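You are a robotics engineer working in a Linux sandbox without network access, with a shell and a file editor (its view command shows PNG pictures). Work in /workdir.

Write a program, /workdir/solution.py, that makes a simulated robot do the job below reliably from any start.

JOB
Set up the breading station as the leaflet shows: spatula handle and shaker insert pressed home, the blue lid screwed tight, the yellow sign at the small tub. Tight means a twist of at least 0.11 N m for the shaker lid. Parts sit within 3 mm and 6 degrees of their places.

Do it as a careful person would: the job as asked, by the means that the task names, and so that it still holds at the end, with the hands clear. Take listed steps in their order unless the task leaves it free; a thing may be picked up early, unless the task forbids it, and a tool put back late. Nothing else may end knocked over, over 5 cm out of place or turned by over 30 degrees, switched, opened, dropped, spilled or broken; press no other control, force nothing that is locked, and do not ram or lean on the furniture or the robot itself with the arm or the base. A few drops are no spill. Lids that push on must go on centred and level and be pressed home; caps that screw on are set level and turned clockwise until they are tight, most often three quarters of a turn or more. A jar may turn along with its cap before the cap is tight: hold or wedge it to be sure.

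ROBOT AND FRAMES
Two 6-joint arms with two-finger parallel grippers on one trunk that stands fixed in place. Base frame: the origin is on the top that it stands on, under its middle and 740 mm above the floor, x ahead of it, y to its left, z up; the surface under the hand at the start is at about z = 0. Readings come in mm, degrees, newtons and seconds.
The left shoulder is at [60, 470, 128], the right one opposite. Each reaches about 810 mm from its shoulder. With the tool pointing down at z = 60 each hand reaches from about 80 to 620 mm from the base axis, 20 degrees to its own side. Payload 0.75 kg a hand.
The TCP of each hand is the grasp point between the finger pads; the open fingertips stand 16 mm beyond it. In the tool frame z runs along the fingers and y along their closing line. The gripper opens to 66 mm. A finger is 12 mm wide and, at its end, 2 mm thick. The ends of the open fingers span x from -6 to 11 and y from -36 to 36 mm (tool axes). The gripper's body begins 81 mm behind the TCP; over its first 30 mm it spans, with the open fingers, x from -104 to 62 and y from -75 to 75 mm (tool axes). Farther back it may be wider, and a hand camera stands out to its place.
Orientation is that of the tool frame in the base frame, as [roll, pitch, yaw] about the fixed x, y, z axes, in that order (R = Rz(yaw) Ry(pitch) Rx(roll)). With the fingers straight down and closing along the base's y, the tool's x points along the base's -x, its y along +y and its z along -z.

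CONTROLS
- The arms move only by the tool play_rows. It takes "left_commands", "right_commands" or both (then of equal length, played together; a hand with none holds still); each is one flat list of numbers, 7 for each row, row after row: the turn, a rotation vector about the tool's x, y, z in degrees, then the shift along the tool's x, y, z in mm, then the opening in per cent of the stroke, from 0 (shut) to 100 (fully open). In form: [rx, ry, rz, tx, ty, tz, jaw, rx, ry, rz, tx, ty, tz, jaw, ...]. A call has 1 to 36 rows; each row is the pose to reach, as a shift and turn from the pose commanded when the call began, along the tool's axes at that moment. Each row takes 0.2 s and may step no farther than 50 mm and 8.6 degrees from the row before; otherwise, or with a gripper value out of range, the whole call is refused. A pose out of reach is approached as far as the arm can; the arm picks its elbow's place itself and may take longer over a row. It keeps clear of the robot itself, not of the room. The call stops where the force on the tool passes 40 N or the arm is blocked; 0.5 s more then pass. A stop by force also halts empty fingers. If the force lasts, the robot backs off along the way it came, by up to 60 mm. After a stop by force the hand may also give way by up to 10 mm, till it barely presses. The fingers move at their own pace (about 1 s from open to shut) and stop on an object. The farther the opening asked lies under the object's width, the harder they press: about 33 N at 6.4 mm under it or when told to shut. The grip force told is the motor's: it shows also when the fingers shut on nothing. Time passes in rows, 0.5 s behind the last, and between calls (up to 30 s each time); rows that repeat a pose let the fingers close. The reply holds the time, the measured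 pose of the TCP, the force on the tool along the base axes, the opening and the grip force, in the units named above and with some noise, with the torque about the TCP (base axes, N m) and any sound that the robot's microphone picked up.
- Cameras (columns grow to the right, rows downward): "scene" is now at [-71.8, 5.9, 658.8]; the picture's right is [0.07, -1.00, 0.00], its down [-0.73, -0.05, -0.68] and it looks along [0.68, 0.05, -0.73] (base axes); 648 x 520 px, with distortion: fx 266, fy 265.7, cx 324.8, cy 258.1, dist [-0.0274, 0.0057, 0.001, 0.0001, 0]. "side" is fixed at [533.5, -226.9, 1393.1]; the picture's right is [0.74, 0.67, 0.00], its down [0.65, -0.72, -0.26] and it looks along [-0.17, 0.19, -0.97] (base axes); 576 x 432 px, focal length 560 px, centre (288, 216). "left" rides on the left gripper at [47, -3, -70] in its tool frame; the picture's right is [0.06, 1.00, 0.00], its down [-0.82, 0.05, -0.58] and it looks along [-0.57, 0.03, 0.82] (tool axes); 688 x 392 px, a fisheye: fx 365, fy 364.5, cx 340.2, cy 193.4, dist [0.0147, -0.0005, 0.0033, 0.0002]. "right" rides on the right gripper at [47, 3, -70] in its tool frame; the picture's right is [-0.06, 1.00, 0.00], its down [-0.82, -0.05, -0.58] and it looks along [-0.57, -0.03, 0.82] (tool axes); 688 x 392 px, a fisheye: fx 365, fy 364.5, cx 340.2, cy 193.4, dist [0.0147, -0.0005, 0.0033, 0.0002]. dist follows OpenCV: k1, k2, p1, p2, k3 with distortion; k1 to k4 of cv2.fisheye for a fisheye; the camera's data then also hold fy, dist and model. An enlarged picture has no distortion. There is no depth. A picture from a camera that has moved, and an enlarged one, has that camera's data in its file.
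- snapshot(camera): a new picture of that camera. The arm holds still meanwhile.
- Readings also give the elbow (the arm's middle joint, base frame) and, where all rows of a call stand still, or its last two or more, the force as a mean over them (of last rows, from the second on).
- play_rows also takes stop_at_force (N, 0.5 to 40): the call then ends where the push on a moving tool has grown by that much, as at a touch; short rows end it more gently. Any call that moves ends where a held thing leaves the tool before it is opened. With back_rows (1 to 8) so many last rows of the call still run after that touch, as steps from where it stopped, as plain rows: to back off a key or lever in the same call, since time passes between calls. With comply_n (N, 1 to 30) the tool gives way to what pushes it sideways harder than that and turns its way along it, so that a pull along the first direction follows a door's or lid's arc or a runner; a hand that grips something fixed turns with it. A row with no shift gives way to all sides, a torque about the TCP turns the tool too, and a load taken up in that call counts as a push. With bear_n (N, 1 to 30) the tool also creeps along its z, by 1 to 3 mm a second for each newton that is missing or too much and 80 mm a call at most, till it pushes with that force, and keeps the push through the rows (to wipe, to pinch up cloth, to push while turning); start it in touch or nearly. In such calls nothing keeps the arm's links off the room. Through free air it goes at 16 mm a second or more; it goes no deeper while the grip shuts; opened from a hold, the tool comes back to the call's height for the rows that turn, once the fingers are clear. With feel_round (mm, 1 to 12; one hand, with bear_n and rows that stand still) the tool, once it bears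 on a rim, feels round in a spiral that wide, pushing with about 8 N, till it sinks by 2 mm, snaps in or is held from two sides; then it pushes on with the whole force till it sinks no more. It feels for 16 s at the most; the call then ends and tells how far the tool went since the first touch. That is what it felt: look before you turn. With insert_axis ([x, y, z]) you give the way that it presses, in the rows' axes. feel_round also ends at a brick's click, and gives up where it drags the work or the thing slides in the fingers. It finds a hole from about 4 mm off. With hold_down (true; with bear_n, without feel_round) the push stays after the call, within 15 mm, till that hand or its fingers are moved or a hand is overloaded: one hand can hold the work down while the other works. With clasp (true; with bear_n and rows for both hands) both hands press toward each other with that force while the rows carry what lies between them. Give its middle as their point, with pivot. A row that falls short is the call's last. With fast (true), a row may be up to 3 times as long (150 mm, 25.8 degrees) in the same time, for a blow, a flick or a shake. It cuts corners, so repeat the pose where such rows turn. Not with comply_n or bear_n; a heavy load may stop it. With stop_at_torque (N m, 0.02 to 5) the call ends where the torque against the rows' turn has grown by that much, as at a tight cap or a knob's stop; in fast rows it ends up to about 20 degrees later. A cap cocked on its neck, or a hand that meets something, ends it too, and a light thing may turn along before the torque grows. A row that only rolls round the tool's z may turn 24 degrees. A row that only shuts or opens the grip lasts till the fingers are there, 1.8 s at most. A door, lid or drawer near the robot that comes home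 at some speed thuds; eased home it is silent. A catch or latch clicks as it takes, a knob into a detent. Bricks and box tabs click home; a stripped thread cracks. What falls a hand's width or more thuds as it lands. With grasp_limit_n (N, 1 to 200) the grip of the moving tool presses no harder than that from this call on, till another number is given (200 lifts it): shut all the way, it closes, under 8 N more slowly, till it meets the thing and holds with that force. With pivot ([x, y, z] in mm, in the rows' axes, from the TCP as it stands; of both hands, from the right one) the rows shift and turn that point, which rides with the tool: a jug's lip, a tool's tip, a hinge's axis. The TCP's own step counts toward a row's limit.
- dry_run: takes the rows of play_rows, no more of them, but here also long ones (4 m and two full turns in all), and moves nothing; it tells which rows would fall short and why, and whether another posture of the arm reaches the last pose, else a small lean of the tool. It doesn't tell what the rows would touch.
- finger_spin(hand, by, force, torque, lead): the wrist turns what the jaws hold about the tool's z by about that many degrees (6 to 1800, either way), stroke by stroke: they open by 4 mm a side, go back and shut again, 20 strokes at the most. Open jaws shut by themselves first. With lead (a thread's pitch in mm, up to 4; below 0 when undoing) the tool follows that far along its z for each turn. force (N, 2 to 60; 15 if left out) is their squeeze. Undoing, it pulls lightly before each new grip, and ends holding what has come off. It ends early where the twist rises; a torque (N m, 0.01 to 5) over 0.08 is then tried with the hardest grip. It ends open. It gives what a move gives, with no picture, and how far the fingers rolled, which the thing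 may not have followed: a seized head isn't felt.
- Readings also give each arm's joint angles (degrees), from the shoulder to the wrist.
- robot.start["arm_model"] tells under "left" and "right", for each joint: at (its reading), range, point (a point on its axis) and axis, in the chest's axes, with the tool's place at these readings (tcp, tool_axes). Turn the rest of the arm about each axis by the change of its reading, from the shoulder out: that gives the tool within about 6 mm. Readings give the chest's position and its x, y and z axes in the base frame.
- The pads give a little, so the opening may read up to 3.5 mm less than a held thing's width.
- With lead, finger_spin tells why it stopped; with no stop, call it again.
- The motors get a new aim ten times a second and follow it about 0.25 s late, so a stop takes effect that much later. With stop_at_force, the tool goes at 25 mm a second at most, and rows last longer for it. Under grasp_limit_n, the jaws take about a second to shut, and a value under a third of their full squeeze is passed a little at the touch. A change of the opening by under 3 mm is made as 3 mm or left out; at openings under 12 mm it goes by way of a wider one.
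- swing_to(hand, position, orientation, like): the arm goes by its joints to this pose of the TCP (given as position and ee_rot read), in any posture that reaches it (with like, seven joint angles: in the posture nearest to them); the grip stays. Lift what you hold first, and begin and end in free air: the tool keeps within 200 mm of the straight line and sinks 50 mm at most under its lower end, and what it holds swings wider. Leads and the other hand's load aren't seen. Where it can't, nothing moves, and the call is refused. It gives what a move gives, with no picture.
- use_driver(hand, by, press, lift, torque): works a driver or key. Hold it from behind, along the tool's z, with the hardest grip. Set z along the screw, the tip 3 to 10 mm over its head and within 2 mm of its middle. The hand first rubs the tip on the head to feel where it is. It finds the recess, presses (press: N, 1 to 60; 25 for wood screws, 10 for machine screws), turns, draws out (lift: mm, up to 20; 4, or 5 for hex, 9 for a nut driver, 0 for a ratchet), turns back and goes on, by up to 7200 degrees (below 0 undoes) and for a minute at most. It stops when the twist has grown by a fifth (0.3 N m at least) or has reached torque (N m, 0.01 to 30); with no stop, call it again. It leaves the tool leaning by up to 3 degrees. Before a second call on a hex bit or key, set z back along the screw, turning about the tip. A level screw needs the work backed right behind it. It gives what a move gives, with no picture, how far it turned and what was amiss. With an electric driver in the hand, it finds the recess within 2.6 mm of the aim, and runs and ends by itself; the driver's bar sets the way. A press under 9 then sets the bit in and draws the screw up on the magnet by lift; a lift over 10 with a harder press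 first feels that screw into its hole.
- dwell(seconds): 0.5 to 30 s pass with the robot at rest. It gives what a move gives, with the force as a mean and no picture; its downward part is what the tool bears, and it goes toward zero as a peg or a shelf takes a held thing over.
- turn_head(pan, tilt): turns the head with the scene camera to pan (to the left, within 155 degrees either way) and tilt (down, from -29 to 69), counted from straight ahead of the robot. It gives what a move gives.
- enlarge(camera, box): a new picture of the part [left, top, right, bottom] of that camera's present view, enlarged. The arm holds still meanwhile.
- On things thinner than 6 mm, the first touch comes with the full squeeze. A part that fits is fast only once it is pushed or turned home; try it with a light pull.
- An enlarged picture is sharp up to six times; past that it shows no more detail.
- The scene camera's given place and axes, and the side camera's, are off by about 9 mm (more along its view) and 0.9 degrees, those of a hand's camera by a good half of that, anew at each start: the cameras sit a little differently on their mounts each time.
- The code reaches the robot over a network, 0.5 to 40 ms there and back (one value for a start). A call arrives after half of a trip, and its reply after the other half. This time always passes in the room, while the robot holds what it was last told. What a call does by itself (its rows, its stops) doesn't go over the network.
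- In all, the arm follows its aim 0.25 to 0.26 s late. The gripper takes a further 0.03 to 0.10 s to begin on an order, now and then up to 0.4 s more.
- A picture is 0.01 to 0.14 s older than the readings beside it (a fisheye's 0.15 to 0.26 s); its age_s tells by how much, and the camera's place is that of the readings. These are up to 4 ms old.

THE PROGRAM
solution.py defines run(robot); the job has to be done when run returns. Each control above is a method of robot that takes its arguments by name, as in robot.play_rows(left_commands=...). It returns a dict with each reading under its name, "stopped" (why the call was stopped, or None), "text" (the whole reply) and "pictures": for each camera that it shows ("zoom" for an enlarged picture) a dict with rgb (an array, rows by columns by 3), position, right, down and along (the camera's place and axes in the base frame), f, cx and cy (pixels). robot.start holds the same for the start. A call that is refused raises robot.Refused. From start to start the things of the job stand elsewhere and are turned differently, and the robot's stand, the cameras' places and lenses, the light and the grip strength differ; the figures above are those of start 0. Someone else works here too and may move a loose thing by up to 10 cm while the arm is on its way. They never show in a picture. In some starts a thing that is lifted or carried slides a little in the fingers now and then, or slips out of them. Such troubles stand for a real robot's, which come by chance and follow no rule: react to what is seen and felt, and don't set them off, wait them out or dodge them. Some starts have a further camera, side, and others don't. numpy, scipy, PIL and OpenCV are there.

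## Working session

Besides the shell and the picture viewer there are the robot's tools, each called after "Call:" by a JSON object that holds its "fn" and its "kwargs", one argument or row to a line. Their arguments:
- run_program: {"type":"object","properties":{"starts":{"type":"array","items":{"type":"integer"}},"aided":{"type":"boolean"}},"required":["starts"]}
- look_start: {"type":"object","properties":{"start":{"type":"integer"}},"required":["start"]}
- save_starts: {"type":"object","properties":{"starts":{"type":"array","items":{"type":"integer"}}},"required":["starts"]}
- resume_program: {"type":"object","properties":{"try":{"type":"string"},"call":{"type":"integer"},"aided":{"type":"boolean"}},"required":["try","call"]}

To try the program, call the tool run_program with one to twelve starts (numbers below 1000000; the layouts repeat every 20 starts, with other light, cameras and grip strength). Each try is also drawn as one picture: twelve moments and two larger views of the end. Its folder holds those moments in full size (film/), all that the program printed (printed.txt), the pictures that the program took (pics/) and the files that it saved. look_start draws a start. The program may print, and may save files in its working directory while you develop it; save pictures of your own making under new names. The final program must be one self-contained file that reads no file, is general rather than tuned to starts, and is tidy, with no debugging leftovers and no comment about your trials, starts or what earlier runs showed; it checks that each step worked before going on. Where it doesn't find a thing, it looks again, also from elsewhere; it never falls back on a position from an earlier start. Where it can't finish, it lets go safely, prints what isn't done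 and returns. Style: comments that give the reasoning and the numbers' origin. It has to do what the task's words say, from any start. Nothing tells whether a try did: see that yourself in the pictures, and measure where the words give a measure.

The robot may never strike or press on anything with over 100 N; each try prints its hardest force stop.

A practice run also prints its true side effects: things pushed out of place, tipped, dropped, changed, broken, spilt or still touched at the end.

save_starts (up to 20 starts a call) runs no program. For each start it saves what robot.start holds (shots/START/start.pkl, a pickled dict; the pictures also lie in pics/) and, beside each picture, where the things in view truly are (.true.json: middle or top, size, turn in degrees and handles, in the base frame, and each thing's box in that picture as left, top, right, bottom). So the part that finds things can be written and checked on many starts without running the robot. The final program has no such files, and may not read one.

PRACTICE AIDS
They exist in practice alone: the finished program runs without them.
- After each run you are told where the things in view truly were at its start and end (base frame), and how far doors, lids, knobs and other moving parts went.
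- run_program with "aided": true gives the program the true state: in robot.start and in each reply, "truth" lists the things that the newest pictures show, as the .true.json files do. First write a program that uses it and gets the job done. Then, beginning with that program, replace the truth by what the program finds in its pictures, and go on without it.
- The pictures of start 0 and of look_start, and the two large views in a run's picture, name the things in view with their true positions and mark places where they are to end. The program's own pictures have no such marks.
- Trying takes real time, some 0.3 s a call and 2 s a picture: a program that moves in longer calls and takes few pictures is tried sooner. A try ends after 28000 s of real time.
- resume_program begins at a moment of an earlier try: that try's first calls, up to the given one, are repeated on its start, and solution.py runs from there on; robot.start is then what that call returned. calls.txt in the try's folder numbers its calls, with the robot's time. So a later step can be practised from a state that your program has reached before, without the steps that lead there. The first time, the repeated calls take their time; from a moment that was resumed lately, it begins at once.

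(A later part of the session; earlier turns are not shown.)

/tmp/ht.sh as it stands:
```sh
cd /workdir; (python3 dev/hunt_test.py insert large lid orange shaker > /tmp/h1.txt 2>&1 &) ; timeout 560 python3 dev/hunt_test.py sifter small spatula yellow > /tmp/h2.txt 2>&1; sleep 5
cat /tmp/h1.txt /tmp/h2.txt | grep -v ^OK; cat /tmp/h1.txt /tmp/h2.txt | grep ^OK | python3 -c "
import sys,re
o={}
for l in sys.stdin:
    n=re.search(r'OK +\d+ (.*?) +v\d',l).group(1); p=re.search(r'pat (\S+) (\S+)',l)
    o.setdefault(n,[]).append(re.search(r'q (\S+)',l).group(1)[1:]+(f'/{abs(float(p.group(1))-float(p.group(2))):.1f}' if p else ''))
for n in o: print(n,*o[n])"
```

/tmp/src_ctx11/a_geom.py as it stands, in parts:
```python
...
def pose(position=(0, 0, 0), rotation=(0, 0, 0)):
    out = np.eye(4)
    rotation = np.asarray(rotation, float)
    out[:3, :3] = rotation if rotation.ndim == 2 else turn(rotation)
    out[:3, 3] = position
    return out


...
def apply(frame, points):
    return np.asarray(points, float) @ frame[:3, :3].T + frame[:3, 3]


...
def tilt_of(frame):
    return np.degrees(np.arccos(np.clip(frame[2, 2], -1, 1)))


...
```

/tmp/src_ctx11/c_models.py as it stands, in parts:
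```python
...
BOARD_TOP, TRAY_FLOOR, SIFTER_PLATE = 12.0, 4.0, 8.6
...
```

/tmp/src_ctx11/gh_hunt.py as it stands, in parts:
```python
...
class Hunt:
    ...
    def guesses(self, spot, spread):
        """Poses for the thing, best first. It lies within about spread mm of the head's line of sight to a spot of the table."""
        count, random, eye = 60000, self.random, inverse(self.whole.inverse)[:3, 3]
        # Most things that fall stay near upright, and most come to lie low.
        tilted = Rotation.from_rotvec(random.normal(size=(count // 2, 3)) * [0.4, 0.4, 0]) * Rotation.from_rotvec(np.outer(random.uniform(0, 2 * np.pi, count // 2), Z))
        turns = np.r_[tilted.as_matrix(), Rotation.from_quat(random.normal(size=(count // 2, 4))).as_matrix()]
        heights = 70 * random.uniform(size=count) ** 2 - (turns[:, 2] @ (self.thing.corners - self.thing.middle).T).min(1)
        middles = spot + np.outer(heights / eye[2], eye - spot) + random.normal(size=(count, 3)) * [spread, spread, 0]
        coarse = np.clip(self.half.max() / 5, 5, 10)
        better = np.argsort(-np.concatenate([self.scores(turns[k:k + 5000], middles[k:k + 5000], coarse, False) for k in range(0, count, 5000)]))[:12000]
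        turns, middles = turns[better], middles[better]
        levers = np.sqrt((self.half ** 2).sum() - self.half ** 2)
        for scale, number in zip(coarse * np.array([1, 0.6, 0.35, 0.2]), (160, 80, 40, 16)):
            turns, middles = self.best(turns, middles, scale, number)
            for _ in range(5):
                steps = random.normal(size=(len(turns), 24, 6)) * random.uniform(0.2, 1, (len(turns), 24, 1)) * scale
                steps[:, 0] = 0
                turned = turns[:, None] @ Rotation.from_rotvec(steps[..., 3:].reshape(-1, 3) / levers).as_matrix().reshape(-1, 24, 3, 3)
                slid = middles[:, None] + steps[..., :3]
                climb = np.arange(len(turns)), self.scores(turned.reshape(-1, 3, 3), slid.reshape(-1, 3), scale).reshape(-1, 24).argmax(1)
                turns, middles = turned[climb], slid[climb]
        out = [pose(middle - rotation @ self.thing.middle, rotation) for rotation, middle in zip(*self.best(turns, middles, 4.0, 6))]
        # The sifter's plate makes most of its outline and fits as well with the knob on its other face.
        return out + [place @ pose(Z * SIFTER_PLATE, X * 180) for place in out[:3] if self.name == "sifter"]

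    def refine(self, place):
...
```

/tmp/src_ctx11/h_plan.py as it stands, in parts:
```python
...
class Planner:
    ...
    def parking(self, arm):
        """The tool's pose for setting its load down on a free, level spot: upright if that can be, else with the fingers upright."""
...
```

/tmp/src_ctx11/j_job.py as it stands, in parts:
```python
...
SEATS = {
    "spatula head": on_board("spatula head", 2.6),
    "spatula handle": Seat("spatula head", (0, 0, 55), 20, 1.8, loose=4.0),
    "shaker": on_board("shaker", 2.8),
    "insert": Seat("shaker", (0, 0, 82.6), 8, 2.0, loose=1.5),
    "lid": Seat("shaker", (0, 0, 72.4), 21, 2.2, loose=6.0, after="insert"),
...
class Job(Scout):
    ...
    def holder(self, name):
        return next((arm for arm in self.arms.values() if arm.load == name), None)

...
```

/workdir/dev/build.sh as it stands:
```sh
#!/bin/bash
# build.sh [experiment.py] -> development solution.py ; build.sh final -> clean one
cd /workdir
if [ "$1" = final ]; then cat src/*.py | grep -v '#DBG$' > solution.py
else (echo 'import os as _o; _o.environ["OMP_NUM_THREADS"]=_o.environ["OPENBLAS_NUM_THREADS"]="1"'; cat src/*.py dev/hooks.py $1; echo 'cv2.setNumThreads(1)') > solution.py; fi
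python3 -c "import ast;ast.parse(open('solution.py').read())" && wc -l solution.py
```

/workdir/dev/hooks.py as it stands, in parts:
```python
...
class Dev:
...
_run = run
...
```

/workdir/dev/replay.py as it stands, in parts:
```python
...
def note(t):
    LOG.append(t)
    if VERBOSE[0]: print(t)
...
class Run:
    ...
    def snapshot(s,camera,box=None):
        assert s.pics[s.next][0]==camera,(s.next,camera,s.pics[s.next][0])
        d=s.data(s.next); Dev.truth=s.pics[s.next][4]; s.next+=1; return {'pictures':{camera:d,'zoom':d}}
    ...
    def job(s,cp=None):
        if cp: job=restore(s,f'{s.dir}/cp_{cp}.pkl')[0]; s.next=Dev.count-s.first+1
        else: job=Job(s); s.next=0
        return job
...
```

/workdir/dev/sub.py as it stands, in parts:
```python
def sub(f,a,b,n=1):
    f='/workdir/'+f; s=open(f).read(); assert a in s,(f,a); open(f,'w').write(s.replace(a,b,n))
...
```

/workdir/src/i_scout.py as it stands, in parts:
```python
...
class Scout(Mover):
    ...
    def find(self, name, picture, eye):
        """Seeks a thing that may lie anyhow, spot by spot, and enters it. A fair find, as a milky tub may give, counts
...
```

```bash
cd /workdir && cat dev/ht.sh; sed -n 914,1200p runs/029_start7001/log.txt | grep -vE " lag |nudge|settle|picture|: q |dwell|STATE" | cut -c1-190 | head -120
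```

```text
cd /workdir; python3 dev/hunt_test.py insert large lid orange shaker > /tmp/h1.txt 2>&1 & python3 dev/hunt_test.py sifter small spatula yellow > /tmp/h2.txt 2>&1; wait
cat /tmp/h1.txt /tmp/h2.txt | grep -v ^OK; cat /tmp/h1.txt /tmp/h2.txt | grep ^OK | python3 -c "
import sys,re
o={}
for l in sys.stdin:
    n=re.search(r'OK +\d+ (.*?) +v\d',l).group(1); p=re.search(r'pat (\S+) (\S+)',l); s=re.search(r'spot (\d)',l).group(1)
    o.setdefault(n,[]).append(re.search(r'q (\S+)',l).group(1)[1:]+(f'/{float(p.group(1)):.1f},{float(p.group(2)):.1f}' if p else '')+('' if s=='0' else '#'+s))
for n in o: print(n,*o[n])"
 445.0 122.6 NOTE found insert q 1.05 at [409  81  20] tilt 166 
 445.0 122.8       route right via 0 margin 15; ends 40 40 None top [486. 284.]
 459.6 122.8          #298 play_rows r 22  F[3.7, -3.6, 4.5] T[-0.04, -0.12, 0.11] w65.6  
 460.5 122.9          #299 play_rows r 2  F[2.4, -2.4, 5.4] T[-0.02, -0.11, 0.13] w65.6  
 460.5 122.9    off spatula head: [-0.4 -0.5 -0.3  0.2 -0.1 -0.7]
 460.5 122.9    off spatula handle: [ 1.   0.6  0.3 -0.1 -0.   1.2]
 460.5 122.9    off shaker: [ 0.6  0.6  0.2  0.2  0.1 -0.7]
 460.5 122.9    off insert: [ -45.5   86.1  -69.3 -138.4  -92.    -5.3]
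 460.5 122.9    off small tub: [-8.440e+01  2.576e+02 -8.100e+00  1.000e-01 -3.000e-01  1.390e+01]
 460.5 122.9    off large tub: [ 7.780e+01  4.439e+02 -7.500e+00  1.000e-01 -1.000e-01  1.390e+01]
 460.5 122.9    off yellow sign: [ 17.9 138.5  -8.1   0.    0.7  14. ]
 460.5 122.9    off orange sign: [ 9.530e+01  3.141e+02 -8.300e+00 -2.000e-01  8.000e-01  1.380e+01]
 460.5 122.9 === CHECKPOINT before insert 1 call 299
 460.5 125.4    plan insert: odd True 422 picks 556 places, direct inf
 460.5 130.9    plan insert: handover 6.5 after 9
 460.5 143.7 TROUBLE no free way for the left hand
 460.5 143.7 === CHECKPOINT trouble 299 call 299
 482.3 144.1    tracked board [-0.  0. -0.]
 482.3 144.6    tracked utensil tray [ 1.3 -0.4 -0.1]
 482.3 145.2    tracked tub tray [-0.3 -0.9  0. ]
 482.3 145.6    off spatula head: [-0.5 -0.6 -0.4  0.2 -0.1 -0.7]
 482.3 145.6    off spatula handle: [ 1.1  0.6  0.3 -0.1 -0.1  1.4]
 482.3 145.6    off shaker: [ 0.7  0.6  0.2  0.1  0.1 -0.5]
 482.3 145.6    off insert: [ -45.    86.   -69.  -138.6  -92.6   -4.3]
 482.3 145.6    off small tub: [-8.450e+01  2.575e+02 -8.100e+00  1.000e-01 -3.000e-01  1.400e+01]
 482.3 145.6    off large tub: [ 7.770e+01  4.438e+02 -7.500e+00  1.000e-01 -1.000e-01  1.390e+01]
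 482.3 145.6    off yellow sign: [ 17.8 138.4  -8.1  -0.    0.8  14. ]
 482.3 145.6    off orange sign: [ 9.530e+01  3.138e+02 -8.300e+00 -2.000e-01  9.000e-01  1.380e+01]
 482.3 145.6 === CHECKPOINT before insert 2 call 304
 482.3 147.8    plan insert: odd True 436 picks 553 places, direct inf
 482.3 151.6    plan insert: handover 6.3 after 2
 482.3 164.9       route left via 2 margin 8; ends 40 3 None top [483. 282.]
 509.1 165.0          #305 play_rows l 24  F[12.9, -13.7, 0.0] T[0.09, -0.05, 0.09] w65.8  
 509.8 165.0          #306 play_rows l 1  F[10.1, -10.4, 0.2] T[-0.03, 0.09, -0.13] w65.8  
 512.8 165.8          #310 play_rows l 2  F[8.7, -9.6, -0.3] T[0.08, 0.14, -0.11] w60.7  
 514.4 165.8          #311 play_rows l 5  F[0.8, -1.6, 4.1] T[0.22, -0.01, 0.02] w60.7  
 515.5 165.9          #312 play_rows l 3  F[-2.5, 0.8, 3.1] T[0.09, 0.08, -0.05] w60.7  
 517.2 165.9          #313 play_rows l 6  F[1.9, -2.2, -4.1] T[0.06, 0.09, -0.09] w60.7  
 518.6 165.9          #314 play_rows l 2  F[1.0, -0.7, 0.6] T[-0.07, -0.12, -0.04] w37.6  
 518.6 165.9    gripped insert: 37.6
 520.0 165.9          #315 play_rows l 4  F[0.4, 0.5, -5.5] T[-0.14, -0.05, -0.07] w37.6  
 520.0 165.9    lifted insert, short by 0.6
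 520.0 168.8       route left via 3 margin 15; ends 3 25 insert top [398. 131.]
 527.9 169.0          #316 play_rows l 22  F[-7.1, 8.3, 0.5] T[0.1, 0.07, -0.05] w37.6  
 529.0 170.1       route right via 0 margin 15; ends 40 40 None top [375. 271.]
 534.2 170.3          #320 play_rows r 17  F[0.6, -0.5, 2.1] T[-0.11, -0.08, 0.14] w65.6  
 537.0 171.1          #324 play_rows r 2  F[2.4, 0.2, 2.3] T[-0.04, -0.08, 0.2] w60.5  
 539.0 171.2          #325 play_rows r 7  F[-6.3, -5.7, 0.8] T[-0.07, 0.08, 0.1] w60.5  
 540.2 171.2          #326 play_rows r 3  F[7.6, 7.1, -2.2] T[-0.05, 0.11, 0.04] w60.5  
 541.5 171.2          #327 play_rows r 2  F[7.6, 5.1, 0.1] T[0.09, 0.12, 0.15] w37.4  
 541.5 171.2    gripped insert: 37.4
 542.9 171.2          #328 play_rows l 2  F[-4.4, 4.7, 2.1] T[0.06, 0.11, 0.06] w60.7  
 544.2 171.2          #329 play_rows l 4  F[8.3, -9.3, -2.4] T[-0.07, 0.05, 0.23] w60.7  
 544.2 173.7       route left via 2 margin 15; ends 27 40 None top [385. 308.]
 552.2 173.9          #330 play_rows l 24  F[4.0, 2.8, 5.0] T[-0.09, -0.01, 0.1] w65.8  
 552.2 177.3       route right via 2 margin 15; ends 23 20 insert top [451. 144.]
 560.7 177.5          #331 play_rows r 22  F[-4.6, -10.1, 1.1] T[-0.06, 0.13, 0.02] w37.4  
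 562.3 177.5          #332 play_rows r 5  F[-4.2, -10.5, 2.0] T[0.1, 0.06, -0.12] w37.4  
 562.3 177.8       route left via 0 margin 15; ends 40 40 None top [484. 277.]
 567.5 177.9          #333 play_rows l 22  F[-10.9, 0.4, -3.4] T[0.13, 0.15, -0.03] w65.8  
 568.7 177.9          #334 play_rows l 3  F[-10.2, 2.7, -2.1] T[0.12, 0.12, 0.01] w65.8  
 569.7 178.4       shaker: not in view
 569.7 178.5       insert: not in view
 569.7 178.8       board: not in view
 569.7 179.6       board: not in view
 572.9 179.9          #340 play_rows r 3  F[0.7, 1.4, 3.0] T[-0.16, -0.11, 0.0] w37.4  
 574.0 179.9          #341 play_rows r 3  F[-3.5, -8.9, 2.3] T[-0.05, 0.04, -0.08] w37.4  
 575.2 179.9          #342 play_rows r 3  F[4.3, 11.1, -3.4] T[-0.06, 0.03, 0.16] w37.4  
 576.4 180.0          #343 play_rows r 3  F[-1.1, -0.3, -5.0] T[0.05, -0.13, -0.08] w37.4  
 577.5 180.0          #344 play_rows r 3  F[6.1, 12.3, -3.7] T[0.07, 0.06, 0.07] w37.4  
 578.6 180.0          #345 play_rows r 3  F[2.0, 4.3, -4.6] T[0.0, 0.12, 0.0] w37.4  
 579.8 180.0          #346 play_rows r 3  F[4.9, 11.0, -4.9] T[0.11, -0.05, 0.15] w37.4  
 580.8 180.1       shaker: not in view
 580.8 180.1       insert: not in view
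 580.8 180.5       board: not in view
 580.8 181.1       board: not in view
 580.8 181.2    off insert: [ 0.  -0.4 11.6  0.4 -0.1 -0. ]
 580.8 181.3 === CHECKPOINT lined up insert call 350
 582.8 181.3          #351 play_rows r 1  F[-0.5, 0.8, 3.6] T[-0.06, 0.04, -0.11] w37.4  
 582.8 181.3    off insert: [-0.2 -0.6  5.4 -0.3  0.1  0. ]
 583.6 181.3          #352 play_rows r 1  F[-4.7, -10.1, 2.8] T[-0.08, 0.18, 0.07] w37.4  
 583.6 181.3    off insert: [ 0.2 -0.4  2.2 -0.1 -0.1 -0. ]
 585.7 181.3          #353 play_rows r 8 {'bear_n': 18, 'insert_axis': [0.96, -0.02, 0.29]} F[-10.2, -14.2, 17.2] T[-0.33, 0.25, 0.14] w37.4  
 587.9 181.3          #354 play_rows r 8 {'bear_n': 23, 'insert_axis': [0.96, -0.02, 0.29]} F[-11.8, -17.8, 23.9] T[-0.35, 0.31, 0.13] w37.4  
 590.0 181.3          #355 play_rows r 8 {'bear_n': 27, 'insert_axis': [0.96, -0.02, 0.29]} F[-13.1, -19.1, 29.9] T[-0.51, 0.37, 0.06] w37.4  
 591.0 181.3          #356 play_rows r 8 {'stop_at_force': 0.5} F[-1.3, -0.3, 1.2] T[0.08, 0.11, -0.01] w37.4 stopped in row 2 (right hand): the force on the tool changed by as much as was a
 591.0 181.3    off insert: [ 5.3  3.8  2.   1.9 -5.5  0.1]
 592.1 181.4          #357 play_rows r 2  F[-1.9, -2.4, 1.5] T[-0.13, -0.1, -0.04] w47.3  
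 593.5 181.4          #358 play_rows r 4  F[4.8, 12.3, -4.7] T[-0.13, -0.03, 0.19] w47.3  
 594.5 181.8    tracked board [3.  2.7 0.5]
 594.5 181.9       shaker: not in view
 594.5 181.9       insert: not in view
 594.5 182.2       board: not in view
 594.5 182.8       board: not in view
 594.5 183.1    off insert: [-0.1 -0.3  1.2 -0.6 -0.1 -0. ]
 594.5 183.1    SEATED insert fast False
 594.5 183.1 === CHECKPOINT seated insert call 363
 594.5 184.4       route left via 0 margin 15; ends 40 40 None top [484. 278.]
 602.9 184.5          #364 play_rows l 23  F[4.2, 3.9, 4.3] T[0.05, -0.12, -0.14] w65.8  
 603.8 184.5          #365 play_rows l 2  F[3.9, 2.9, 4.3] T[0.03, -0.12, -0.14] w65.8  
 603.8 184.8       route right via 2 margin 15; ends 16 27 None top [448. 211.]
 609.3 184.9          #366 play_rows r 23  F[-7.0, -11.0, -1.6] T[0.03, -0.09, -0.05] w66.0  
 612.5 185.0          #367 play_rows r 13  F[-7.6, -10.2, -1.4] T[0.08, -0.02, -0.07] w66.0  
 614.2 185.0          #368 play_rows r 2  F[-3.3, -4.9, 0.7] T[-0.12, 0.06, -0.08] w0.0  
 615.3 185.2       right: not in view
 617.1 185.5          #372 play_rows r 4  F[1.3, 1.2, 3.3] T[-0.16, 0.09, 0.03] w0.0  
 618.3 185.5          #373 play_rows r 3  F[-7.1, -10.2, -1.3] T[0.04, 0.01, -0.04] w0.0  
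 620.4 185.5          #374 play_rows r 8 {'bear_n': 19, 'insert_axis': [-0.61, 0.01, 0.79]} F[-1.9, -1.4, 18.1] T[-0.14, 0.06, 0.01] w0.0  
 622.6 185.5          #375 play_rows r 8 {'bear_n': 24, 'insert_axis': [-0.61, 0.01, 0.79]} F[-3.1, -3.1, 24.5] T[-0.14, 0.01, -0.01] w0.0  heard: snap
 623.8 185.5          #376 play_rows r 8 {'stop_at_force': 0.5} F[-1.2, -0.2, 1.1] T[-0.13, 0.02, -0.07] w0.0 stopped in row 4 (right hand): the force on the tool changed by as much as was a
 625.1 185.5          #377 play_rows r 4  F[0.3, 0.6, -6.0] T[0.06, -0.05, -0.03] w0.0  
 626.2 186.0    tracked board [0.1 0.1 0.1]
 626.2 186.2       route right via 0 margin 15; ends 31 40 None top [539. 278.]
 631.2 186.2          #380 play_rows r 19  F[9.4, 0.7, 3.2] T[-0.06, -0.09, 0.12] w66.0  
 635.6 186.3          #381 play_rows r 19  F[3.3, -3.0, 4.5] T[-0.09, -0.01, 0.13] w66.0  
 636.6 186.6    tracked board [ 0.  0. -0.]
 636.6 187.1    tracked utensil tray [ 1.  -0.3 -0.1]
 636.6 187.6    tracked tub tray [-0.3 -1.2  0.1]
 636.6 188.0    off spatula head: [-0.5 -0.4 -0.4  0.2 -0.1 -0.4]
 636.6 188.0    off spatula handle: [ 1.3  0.7  0.3 -0.1 -0.1  1.8]
```

```bash
cd /workdir && time bash dev/ht.sh 2>&1 | cut -c1-220; cat dev/t23.py; cat exp/e7.py
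```

```text
BAD 12 insert          v2 spot 1/18/45 q 0.50 k0 off [  71 -169   -7] tilt 19/27 pat 0.00 0.00 10s
BAD 12 sifter          v2 spot 0/45/45 q 1.13 k5 off [  0   0 -47] tilt 180/0  10s
BAD 3 sifter           v2 spot 0/49/18 q 1.21 k3 off [ -1   5 -47] tilt 174/7  14s
BAD 9 sifter           v1 spot 1/4/45 q 1.13 k6 off [  0   5 -47] tilt 175/6  11s
insert .27/1.6,0.0 .15/1.3,0.0 .17/1.5,0.0 .15/1.7,0.0 .24/2.1,0.0
large tub .92 .95 .85 .83 .87#2 .92 .93#1
lid .02/0.0,-0.4 .24/0.0,-0.2 .23/0.0,-0.1 .15/0.0,-0.2 .18/0.0,-0.2 .21/0.0,-0.3 .21/1.4,0.0 .24/0.0,-0.2
orange sign .07/0.0,-0.1 .14/0.1,-0.1 .20/0.0,0.0 .04/0.1,-0.3 .06/0.1,-0.2 .19/0.1,-0.3 .17/0.1,-0.3
shaker .96 .01 .88 .87 .92 .85 .88 .93
sifter .09#1 .98 .88
small tub .90 .93 .95 .89 .96 .89 .96#1 .05
spatula handle .13 .19 .14 .18 .10 .23 .21
spatula head .12 .10 .05 .06 .83#1 .11 .05
yellow sign .20/0.1,-0.0 .24/0.1,-0.1 .12/0.1,-0.1 .15/0.1,-0.0 .21/0.1,-0.1 .17/0.1,-0.1 .22/0.1,-0.1
exec(open('/workdir/dev/replay.py').read())
R=Run('027_start5009'); job=R.job('trouble_1189'); pl=job.planner; arm=job.holder('sifter')
print(arm.name, job.belief.frames['sifter'].local.round(2))
local, obstacles = job.belief.frames[arm.load].local, pl.obstacles(arm=job.cell.other(arm))
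load=apply(local, THINGS[arm.load].blocks); res=[]
for x,y,yaw in itertools.product((190,260,330),range(-420,421,70),range(0,360,45)):
    tool=flat_pose(x,y,0,yaw)@inverse(local); corners=apply(tool,load).reshape(-1,3)
    tool=shifted(tool,Z*(job.cell.ground(corners).max()-corners[:,2].min()))
    p=[arm.joints_for(t) for t in (tool,shifted(tool,Z*20),tool@BACK)]
    if arm.within(tool,570) and max(map(arm.strain,p))<np.inf: res.append((round(pl.room(arm,p[1],STROKE,obstacles,load)),round(pl.room(arm,p[0],STROKE,obstacles)),x,y,yaw))
print(sorted(res)[-12:])
for n in job.belief.things(): print(n,job.belief.pose(n)[:3,3].round())
def experiment(robot):
    rng = np.random.default_rng(int(abs(robot.start['left_position'][0] * 10 + robot.start['right_force'][0] * 1000 + robot.start['pictures']['scene']['f'] * 100)))
    for name in SEATS: Dev.drops[name] = [rng.uniform(0.1, 1.0)] if rng.uniform() < 0.7 else []
    _run(robot)
    if 'truth' in robot.start: robot.snapshot(camera='scene')
real	5m23.973s
user	9m53.805s
sys	0m26.135s
```

```bash
cd /workdir && python3 - <<'E'
exec(open('dev/sub.py').read())
sub('src/gh_hunt.py','''        return out + [place @ pose(Z * SIFTER_PLATE, X * 180) for place in out[:3] if self.name == "sifter"]
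''','''        flipped = [place @ pose(Z * SIFTER_PLATE, X * 180) for place in out[:3] if self.name == "sifter"]
        return out + [place for place in flipped if apply(place, self.thing.blocks)[..., 2].min() > -6]
''')
E
cat > dev/t26.py <<'E'
exec(open('/workdir/dev/replay.py').read())
R=Run('027_start5009'); job=R.job('trouble_1189'); arm=job.holder('sifter'); t=time.process_time()
try: T=job.planner.parking(arm); P=T@job.belief.frames['sifter'].local; print('park',P[:3,3].round(),tilt_of(P),time.process_time()-t)
except Trouble as e: print(e)
E
python3 dev/t26.py & python3 dev/hunt_test.py sifter | cut -c1-150; wait; grep -n "FIND sifter" -A3 runs/027_start5001/log.txt | cut -c1-120 | head -12; cat dev/rt.sh
```

```text
park [ 390. -320.    4.] 0.0 1.7979451819999999
OK  0 sifter           v2 spot 1/47/18 q 1.09 k0 off [ 0 -1  1] tilt 0/0  10s
OK  12 sifter          v2 spot 0/45/45 q 0.98 k0 off [0 0 2] tilt 0/0  11s
OK  13 sifter          v1 spot 0/50/45 q 0.98 k3 off [ 1 -1  0] tilt 0/0  9s
OK  17 sifter          v2 spot 0/39/45 q 0.88 k6 off [ 2 -3 -1] tilt 0/0  11s
OK  3 sifter           v2 spot 0/49/18 q 1.06 k0 off [ 0 -1  2] tilt 6/7  10s
OK  9 sifter           v1 spot 1/4/45 q 0.97 k1 off [0 0 2] tilt 6/6  9s
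2843:1592.6 347.0    FIND sifter
2844-1592.6 347.1    picture 324 scene f 1450
2845-1592.6 347.5       route right via 0 margin 15; ends 40 40
2846-1599.9 347.6          #950 play_rows r 22  F[-7.6, -5.8, -1.0] T[-0.14, 0.06, -0.04] w65.9  
cd /workdir; timeout 560 python3 dev/rescue_test.py insert large lid orange shaker > /tmp/r1.txt 2>&1 & timeout 560 python3 dev/rescue_test.py sifter small spatula yellow > /tmp/r2.txt 2>&1; wait; cat /tmp/r1.txt /tmp/r2.txt
```

```bash
cd /workdir && cat > exp/e7.py <<'E'
_step = Job.step
def _capped(self):
    if Dev.now > 2800 or _time.process_time() - Dev.t0 > 900:
        note("NOTE dev time cap"); self.idle = True; return
    _step(self)
Job.step = _capped
def experiment(robot):
    rng = np.random.default_rng(int(abs(robot.start['left_position'][0] * 10 + robot.start['right_force'][0] * 1000 + robot.start['pictures']['scene']['f'] * 100)))
    for name in SEATS: Dev.drops[name] = [rng.uniform(0.1, 1.0)] if rng.uniform() < 0.4 else []
    _run(robot)
    if 'truth' in robot.start: robot.snapshot(camera='scene')
E
dev/build.sh exp/e7.py
```

```text
2872 solution.py
```

Call:
{"fn": "run_program", "kwargs": {
  "starts": [7103,7100,7109,7112,7113,7117,7118,7105]
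}}

```text
start 7103: the program ran to its end; ended at 1187 s after 766 calls; force stops 0; side effects: none; picture: runs/030_start7103/film.png
truly, at the start (base frame, mm): breading board middle [323.0, 117.0, 27.0], turned -90.0 degrees; small breading tub middle [250.0, 534.0, 26.0], turned -95.0 degrees; mayo sign middle [230.0, 415.0, 25.0], turned -95.0 degrees; large breading tub middle [414.0, 510.0, 29.0], turned -95.0 degrees; crumbs sign middle [310.0, 408.0, 25.0], turned -95.0 degrees; crumb sifter middle [392.0, -149.0, 33.0], turned -81.0 degrees; spatula head middle [305.0, -271.0, 42.0], turned -81.0 degrees; herb shaker middle [270.0, -148.0, 50.0], turned -81.0 degrees; spatula handle middle [427.0, -260.0, 89.0], turned -81.0 degrees; shaker insert middle [189.0, -166.0, 10.0], turned -81.0 degrees; shaker lid middle [211.0, -264.0, 17.0], turned -81.0 degrees; utensil tray middle [315.0, -207.0, 22.0], turned -81.0 degrees; breading station leaflet middle [573.0, 117.0, 133.0], turned -90.0 degrees; tub tray middle [336.0, 482.0, 7.0], turned -95.0 degrees
truly, at the end (base frame, mm): breading board middle [323.0, 117.0, 27.0], turned -90.0 degrees; small breading tub middle [305.0, 198.0, 34.0], turned -90.0 degrees; mayo sign middle [221.0, 199.0, 33.0], turned -90.0 degrees; large breading tub middle [304.0, 43.0, 37.0], turned -90.0 degrees; crumbs sign middle [222.0, 42.0, 33.0], turned -90.0 degrees; crumb sifter middle [303.0, 44.0, 45.0], turned -90.0 degrees; spatula head middle [406.0, 201.0, 50.0], turned -90.0 degrees; herb shaker middle [406.0, 43.0, 58.0], turned -90.0 degrees; spatula handle middle [406.0, 201.0, 152.0], turned -91.0 degrees; shaker insert middle [406.0, 43.0, 101.0], turned 167.0 degrees; shaker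 lid middle [406.0, 43.0, 97.0], turned -27.0 degrees; tub tray middle [335.0, 481.0, 7.0], turned -95.0 degrees
the spatula handle slipped out of the fingers
the spatula handle and its place are not both to be seen
the spatula handle slipped out of the fingers
the small tub slipped out of the fingers
The station is set up.
cpu 299 pictures 273

start 7100: the program ran to its end; ended at 1037 s after 680 calls; force stops 0; side effects: none; picture: runs/030_start7100/film.png
truly, at the start (base frame, mm): breading board middle [373.0, 67.0, 27.0], turned -90.0 degrees; small breading tub middle [270.0, 415.0, 26.0], turned -77.0 degrees; mayo sign middle [287.0, 296.0, 25.0], turned -77.0 degrees; large breading tub middle [433.0, 443.0, 29.0], turned -77.0 degrees; crumbs sign middle [365.0, 314.0, 25.0], turned -77.0 degrees; crumb sifter middle [439.0, -215.0, 33.0], turned -76.0 degrees; spatula head middle [364.0, -344.0, 42.0], turned -76.0 degrees; herb shaker middle [317.0, -225.0, 50.0], turned -76.0 degrees; spatula handle middle [484.0, -322.0, 89.0], turned -76.0 degrees; shaker insert middle [238.0, -251.0, 10.0], turned -76.0 degrees; shaker lid middle [269.0, -346.0, 17.0], turned -76.0 degrees; utensil tray middle [368.0, -279.0, 22.0], turned -76.0 degrees; breading station leaflet middle [623.0, 67.0, 133.0], turned -90.0 degrees; tub tray middle [367.0, 392.0, 7.0], turned -77.0 degrees
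truly, at the end (base frame, mm): breading board middle [373.0, 67.0, 27.0], turned -90.0 degrees; small breading tub middle [355.0, 149.0, 34.0], turned -90.0 degrees; mayo sign middle [271.0, 150.0, 33.0], turned 90.0 degrees; large breading tub middle [354.0, -7.0, 37.0], turned 0.0 degrees; crumbs sign middle [271.0, -7.0, 33.0], turned -90.0 degrees; crumb sifter middle [354.0, -6.0, 45.0], turned -90.0 degrees; spatula head middle [457.0, 153.0, 50.0], turned -90.0 degrees; herb shaker middle [456.0, -7.0, 58.0], turned -90.0 degrees; spatula handle middle [457.0, 153.0, 152.0], turned -91.0 degrees; shaker insert middle [456.0, -7.0, 101.0], turned 90.0 degrees; shaker lid middle [456.0, -7.0, 97.0], turned 46.0 degrees; tub tray middle [367.0, 392.0, 7.0], turned -77.0 degrees
the large tub slipped out of the fingers
the yellow sign slipped out of the fingers
The station is set up.
cpu 227 pictures 242

start 7109: the program ran to its end; ended at 1426 s after 882 calls; force stops 0; side effects: none; picture: runs/030_start7109/film.png
truly, at the start (base frame, mm): breading board middle [373.0, -33.0, 27.0], turned -90.0 degrees; small breading tub middle [242.0, 335.0, 26.0], turned -74.0 degrees; mayo sign middle [264.0, 216.0, 25.0], turned -74.0 degrees; large breading tub middle [403.0, 369.0, 29.0], turned -74.0 degrees; crumbs sign middle [341.0, 238.0, 25.0], turned -74.0 degrees; crumb sifter middle [432.0, -290.0, 33.0], turned -83.0 degrees; spatula head middle [340.0, -409.0, 42.0], turned -83.0 degrees; herb shaker middle [310.0, -284.0, 50.0], turned -83.0 degrees; spatula handle middle [462.0, -402.0, 89.0], turned -83.0 degrees; shaker insert middle [228.0, -299.0, 10.0], turned -83.0 degrees; shaker lid middle [246.0, -398.0,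 17.0], turned -83.0 degrees; utensil tray middle [353.0, -345.0, 22.0], turned -83.0 degrees; breading station leaflet middle [634.0, -24.0, 133.0], turned -90.0 degrees; tub tray middle [340.0, 315.0, 7.0], turned -74.0 degrees
truly, at the end (base frame, mm): breading board middle [373.0, -33.0, 27.0], turned -90.0 degrees; small breading tub middle [354.0, 48.0, 34.0], turned -90.0 degrees; mayo sign middle [271.0, 50.0, 33.0], turned -90.0 degrees; large breading tub middle [354.0, -108.0, 37.0], turned -90.0 degrees; crumbs sign middle [270.0, -107.0, 33.0], turned -91.0 degrees; crumb sifter middle [353.0, -109.0, 45.0], turned -90.0 degrees; spatula head middle [456.0, 51.0, 50.0], turned -90.0 degrees; herb shaker middle [455.0, -108.0, 58.0], turned -90.0 degrees; spatula handle middle [456.0, 51.0, 152.0], turned -92.0 degrees; shaker insert middle [455.0, -108.0, 101.0], turned -162.0 degrees; shaker lid middle [455.0, -108.0, 97.0], turned 16.0 degrees; utensil tray middle [352.0, -345.0, 22.0], turned -83.0 degrees; tub tray middle [341.0, 316.0, 7.0], turned -74.0 degrees
the spatula handle slipped out of the fingers
the insert slipped out of the fingers
the lid slipped out of the fingers
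the large tub slipped out of the fingers
the sifter slipped out of the fingers
the sifter is not where it was
the yellow sign has slid in the fingers
the yellow sign has slid in the fingers
the yellow sign has slid in the fingers
The station is set up.
cpu 324 pictures 303

start 7112: the program ran to its end; ended at 1537 s after 959 calls; force stops 1, the hardest at 40 N; side effects: none; picture: runs/030_start7112/film.png
truly, at the start (base frame, mm): breading board middle [373.0, 117.0, 27.0], turned -90.0 degrees; small breading tub middle [250.0, 494.0, 26.0], turned -78.0 degrees; mayo sign middle [265.0, 375.0, 25.0], turned -78.0 degrees; large breading tub middle [414.0, 518.0, 29.0], turned -78.0 degrees; crumbs sign middle [343.0, 391.0, 25.0], turned -78.0 degrees; crumb sifter middle [438.0, -160.0, 33.0], turned -71.0 degrees; spatula head middle [374.0, -296.0, 42.0], turned -71.0 degrees; herb shaker middle [318.0, -181.0, 50.0], turned -71.0 degrees; spatula handle middle [492.0, -263.0, 89.0], turned -71.0 degrees; shaker insert middle [241.0, -213.0, 10.0], turned -71.0 degrees; shaker lid middle [280.0, -305.0, 17.0], turned -71.0 degrees; utensil tray middle [373.0, -231.0, 22.0], turned -71.0 degrees; breading station leaflet middle [623.0, 117.0, 133.0], turned -90.0 degrees; tub tray middle [347.0, 468.0, 7.0], turned -78.0 degrees
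truly, at the end (base frame, mm): breading board middle [373.0, 119.0, 27.0], turned -90.0 degrees; small breading tub middle [355.0, 200.0, 34.0], turned -90.0 degrees; mayo sign middle [271.0, 201.0, 33.0], turned -90.0 degrees; large breading tub middle [355.0, 45.0, 37.0], turned -90.0 degrees; crumbs sign middle [271.0, 44.0, 33.0], turned -90.0 degrees; crumb sifter middle [354.0, 44.0, 45.0], turned -90.0 degrees; spatula head middle [456.0, 204.0, 50.0], turned 90.0 degrees; herb shaker middle [456.0, 45.0, 58.0], turned -90.0 degrees; spatula handle middle [456.0, 204.0, 152.0], turned -89.0 degrees; shaker insert middle [456.0, 45.0, 101.0], turned -167.0 degrees; shaker lid middle [456.0, 45.0, 97.0], turned -155.0 degrees; tub tray middle [347.0, 469.0, 7.0], turned -78.0 degrees
the spatula head slipped out of the fingers
the spatula handle slipped out of the fingers
the fingers did not get the spatula handle
the fingers did not get the spatula handle
the fingers did not get the spatula handle
the fingers did not get the spatula handle
the lid slipped out of the fingers
the large tub slipped out of the fingers
the sifter slipped out of the fingers
the orange sign slipped out of the fingers
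the left hand met something
The station is set up.
cpu 359 pictures 331

start 7113: the program ran to its end; ended at 1266 s after 757 calls; force stops 0; side effects: none; picture: runs/030_start7113/film.png
truly, at the start (base frame, mm): breading board middle [373.0, 17.0, 27.0], turned -90.0 degrees; small breading tub middle [249.0, 368.0, 26.0], turned -77.0 degrees; mayo sign middle [265.0, 249.0, 25.0], turned -77.0 degrees; large breading tub middle [412.0, 394.0, 29.0], turned -77.0 degrees; crumbs sign middle [343.0, 266.0, 25.0], turned -77.0 degrees; crumb sifter middle [446.0, -232.0, 33.0], turned -78.0 degrees; spatula head middle [365.0, -358.0, 42.0], turned -78.0 degrees; herb shaker middle [324.0, -237.0, 50.0], turned -78.0 degrees; spatula handle middle [487.0, -340.0, 89.0], turned -78.0 degrees; shaker insert middle [244.0, -259.0, 10.0], turned -78.0 degrees; shaker lid middle [271.0, -356.0, 17.0], turned -78.0 degrees; utensil tray middle [372.0, -293.0, 22.0], turned -78.0 degrees; breading station leaflet middle [623.0, 17.0, 133.0], turned -90.0 degrees; tub tray middle [347.0, 344.0, 7.0], turned -77.0 degrees
truly, at the end (base frame, mm): breading board middle [373.0, 17.0, 27.0], turned -90.0 degrees; small breading tub middle [355.0, 100.0, 34.0], turned -90.0 degrees; mayo sign middle [271.0, 99.0, 33.0], turned -90.0 degrees; large breading tub middle [354.0, -57.0, 37.0], turned 0.0 degrees; crumbs sign middle [271.0, -56.0, 33.0], turned -90.0 degrees; crumb sifter middle [354.0, -56.0, 45.0], turned 90.0 degrees; spatula head middle [456.0, 103.0, 50.0], turned -90.0 degrees; herb shaker middle [456.0, -56.0, 58.0], turned -90.0 degrees; spatula handle middle [456.0, 103.0, 152.0], turned -91.0 degrees; shaker insert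 middle [456.0, -56.0, 101.0], turned 102.0 degrees; shaker lid middle [456.0, -56.0, 97.0], turned -20.0 degrees; tub tray middle [346.0, 343.0, 7.0], turned -78.0 degrees
the lid slipped out of the fingers
the large tub slipped out of the fingers
the sifter slipped out of the fingers
the orange sign slipped out of the fingers
The station is set up.
cpu 297 pictures 263

start 7117: the program ran to its end; ended at 1257 s after 754 calls; force stops 0; side effects: none; picture: runs/030_start7117/film.png
truly, at the start (base frame, mm): breading board middle [336.0, 67.0, 27.0], turned -179.0 degrees; small breading tub middle [286.0, 468.0, 26.0], turned -87.0 degrees; mayo sign middle [283.0, 347.0, 25.0], turned -87.0 degrees; large breading tub middle [451.0, 467.0, 29.0], turned -87.0 degrees; crumbs sign middle [363.0, 352.0, 25.0], turned -87.0 degrees; crumb sifter middle [434.0, -173.0, 33.0], turned -76.0 degrees; spatula head middle [357.0, -302.0, 42.0], turned -76.0 degrees; herb shaker middle [312.0, -182.0, 50.0], turned -76.0 degrees; spatula handle middle [477.0, -281.0, 89.0], turned -76.0 degrees; shaker insert middle [233.0, -206.0, 10.0], turned -76.0 degrees; shaker lid middle [262.0, -302.0, 17.0], turned -76.0 degrees; utensil tray middle [362.0, -237.0, 22.0], turned -76.0 degrees; breading station leaflet middle [623.0, 67.0, 133.0], turned -90.0 degrees; tub tray middle [378.0, 428.0, 7.0], turned -87.0 degrees
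truly, at the end (base frame, mm): breading board middle [337.0, 69.0, 27.0], turned -179.0 degrees; small breading tub middle [419.0, 91.0, 34.0], turned -179.0 degrees; mayo sign middle [416.0, 173.0, 33.0], turned -179.0 degrees; large breading tub middle [263.0, 86.0, 37.0], turned -179.0 degrees; crumbs sign middle [261.0, 170.0, 33.0], turned -178.0 degrees; crumb sifter middle [263.0, 85.0, 45.0], turned -89.0 degrees; spatula head middle [425.0, -11.0, 50.0], turned -179.0 degrees; herb shaker middle [265.0, -15.0, 58.0], turned -179.0 degrees; spatula handle middle [425.0, -11.0, 152.0], turned 2.0 degrees; shaker insert middle [265.0, -15.0, 101.0], turned -80.0 degrees; shaker lid middle [265.0, -15.0, 97.0], turned -76.0 degrees; tub tray middle [378.0, 428.0, 7.0], turned -87.0 degrees
the spatula handle slipped out of the fingers
the insert slipped out of the fingers
the lid slipped out of the fingers
the sifter slipped out of the fingers
The station is set up.
cpu 293 pictures 259

start 7118: the program ran to its end; ended at 1608 s after 917 calls; force stops 0; side effects: none; picture: runs/030_start7118/film.png
truly, at the start (base frame, mm): breading board middle [373.0, 117.0, 27.0], turned -90.0 degrees; small breading tub middle [247.0, 488.0, 26.0], turned -78.0 degrees; mayo sign middle [262.0, 368.0, 25.0], turned -78.0 degrees; large breading tub middle [411.0, 512.0, 29.0], turned -78.0 degrees; crumbs sign middle [340.0, 385.0, 25.0], turned -78.0 degrees; crumb sifter middle [439.0, -139.0, 33.0], turned -79.0 degrees; spatula head middle [357.0, -264.0, 42.0], turned -79.0 degrees; herb shaker middle [318.0, -142.0, 50.0], turned -79.0 degrees; spatula handle middle [478.0, -248.0, 89.0], turned -79.0 degrees; shaker insert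 middle [237.0, -163.0, 10.0], turned -79.0 degrees; shaker lid middle [262.0, -260.0, 17.0], turned -79.0 degrees; utensil tray middle [364.0, -199.0, 22.0], turned -79.0 degrees; breading station leaflet middle [624.0, 105.0, 133.0], turned -90.0 degrees; tub tray middle [345.0, 462.0, 7.0], turned -78.0 degrees
truly, at the end (base frame, mm): breading board middle [374.0, 116.0, 27.0], turned -90.0 degrees; small breading tub middle [356.0, 197.0, 34.0], turned -90.0 degrees; mayo sign middle [271.0, 198.0, 33.0], turned -90.0 degrees; large breading tub middle [356.0, 41.0, 37.0], turned -90.0 degrees; crumbs sign middle [272.0, 41.0, 33.0], turned 90.0 degrees; crumb sifter middle [355.0, 42.0, 45.0], turned -90.0 degrees; spatula head middle [457.0, 201.0, 50.0], turned 90.0 degrees; herb shaker middle [457.0, 43.0, 58.0], turned -90.0 degrees; spatula handle middle [562.0, 199.0, 77.0], turned 0.0 degrees; shaker insert middle [457.0, 43.0, 101.0], turned -78.0 degrees; shaker lid middle [457.0, 43.0, 97.0], turned -154.0 degrees; tub tray middle [345.0, 462.0, 7.0], turned -78.0 degrees
the spatula head slipped out of the fingers
the spatula handle slipped out of the fingers
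the spatula handle slipped out of the fingers
no hand can bring the spatula handle to its place
no hand can bring the spatula handle to its place
no hand can bring the spatula handle to its place
the lid slipped out of the fingers
the small tub slipped out of the fingers
the orange sign slipped out of the fingers
Not done: spatula handle
cpu 409 pictures 313

start 7105: the program ran to its end; ended at 1339 s after 815 calls; force stops 0; side effects: none; picture: runs/030_start7105/film.png
truly, at the start (base frame, mm): breading board middle [373.0, 67.0, 27.0], turned -90.0 degrees; small breading tub middle [284.0, 448.0, 26.0], turned -82.0 degrees; mayo sign middle [290.0, 328.0, 25.0], turned -82.0 degrees; large breading tub middle [448.0, 461.0, 29.0], turned -82.0 degrees; crumbs sign middle [369.0, 339.0, 25.0], turned -82.0 degrees; crumb sifter middle [441.0, -196.0, 33.0], turned -83.0 degrees; spatula head middle [350.0, -316.0, 42.0], turned -83.0 degrees; herb shaker middle [319.0, -192.0, 50.0], turned -83.0 degrees; spatula handle middle [473.0, -308.0, 89.0], turned -83.0 degrees; shaker insert middle [237.0, -207.0, 10.0], turned -83.0 degrees; shaker lid middle [256.0, -306.0, 17.0], turned -83.0 degrees; utensil tray middle [362.0, -251.0, 22.0], turned -83.0 degrees; breading station leaflet middle [623.0, 67.0, 133.0], turned -90.0 degrees; tub tray middle [379.0, 416.0, 7.0], turned -82.0 degrees
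truly, at the end (base frame, mm): breading board middle [375.0, 68.0, 27.0], turned -90.0 degrees; small breading tub middle [356.0, 150.0, 34.0], turned -90.0 degrees; mayo sign middle [272.0, 149.0, 33.0], turned -90.0 degrees; large breading tub middle [356.0, -6.0, 37.0], turned 0.0 degrees; crumbs sign middle [273.0, -6.0, 33.0], turned -89.0 degrees; crumb sifter middle [356.0, -5.0, 45.0], turned -90.0 degrees; spatula head middle [458.0, 153.0, 50.0], turned -90.0 degrees; herb shaker middle [458.0, -6.0, 58.0], turned -180.0 degrees; spatula handle middle [458.0, 153.0, 152.0], turned -89.0 degrees; shaker insert middle [458.0, -6.0, 101.0], turned 165.0 degrees; shaker lid middle [458.0, -6.0, 97.0], turned -50.0 degrees; tub tray middle [378.0, 416.0, 7.0], turned -82.0 degrees
the spatula head slipped out of the fingers
the shaker slipped out of the fingers
the small tub slipped out of the fingers
the large tub slipped out of the fingers
the yellow sign slipped out of the fingers
The station is set up.
cpu 328 pictures 277
```

```bash
cd /workdir && dev/build.sh final && wc solution.py && grep -c "DBG" solution.py; grep -n "note(" solution.py | head; python3 -c "import ast;ast.parse(open('solution.py').read())"; cp solution.py dev/final_031.py; cp -r src /tmp/src_ctx12
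```

```text
2705 solution.py
  2705  18279 150346 solution.py
0
```

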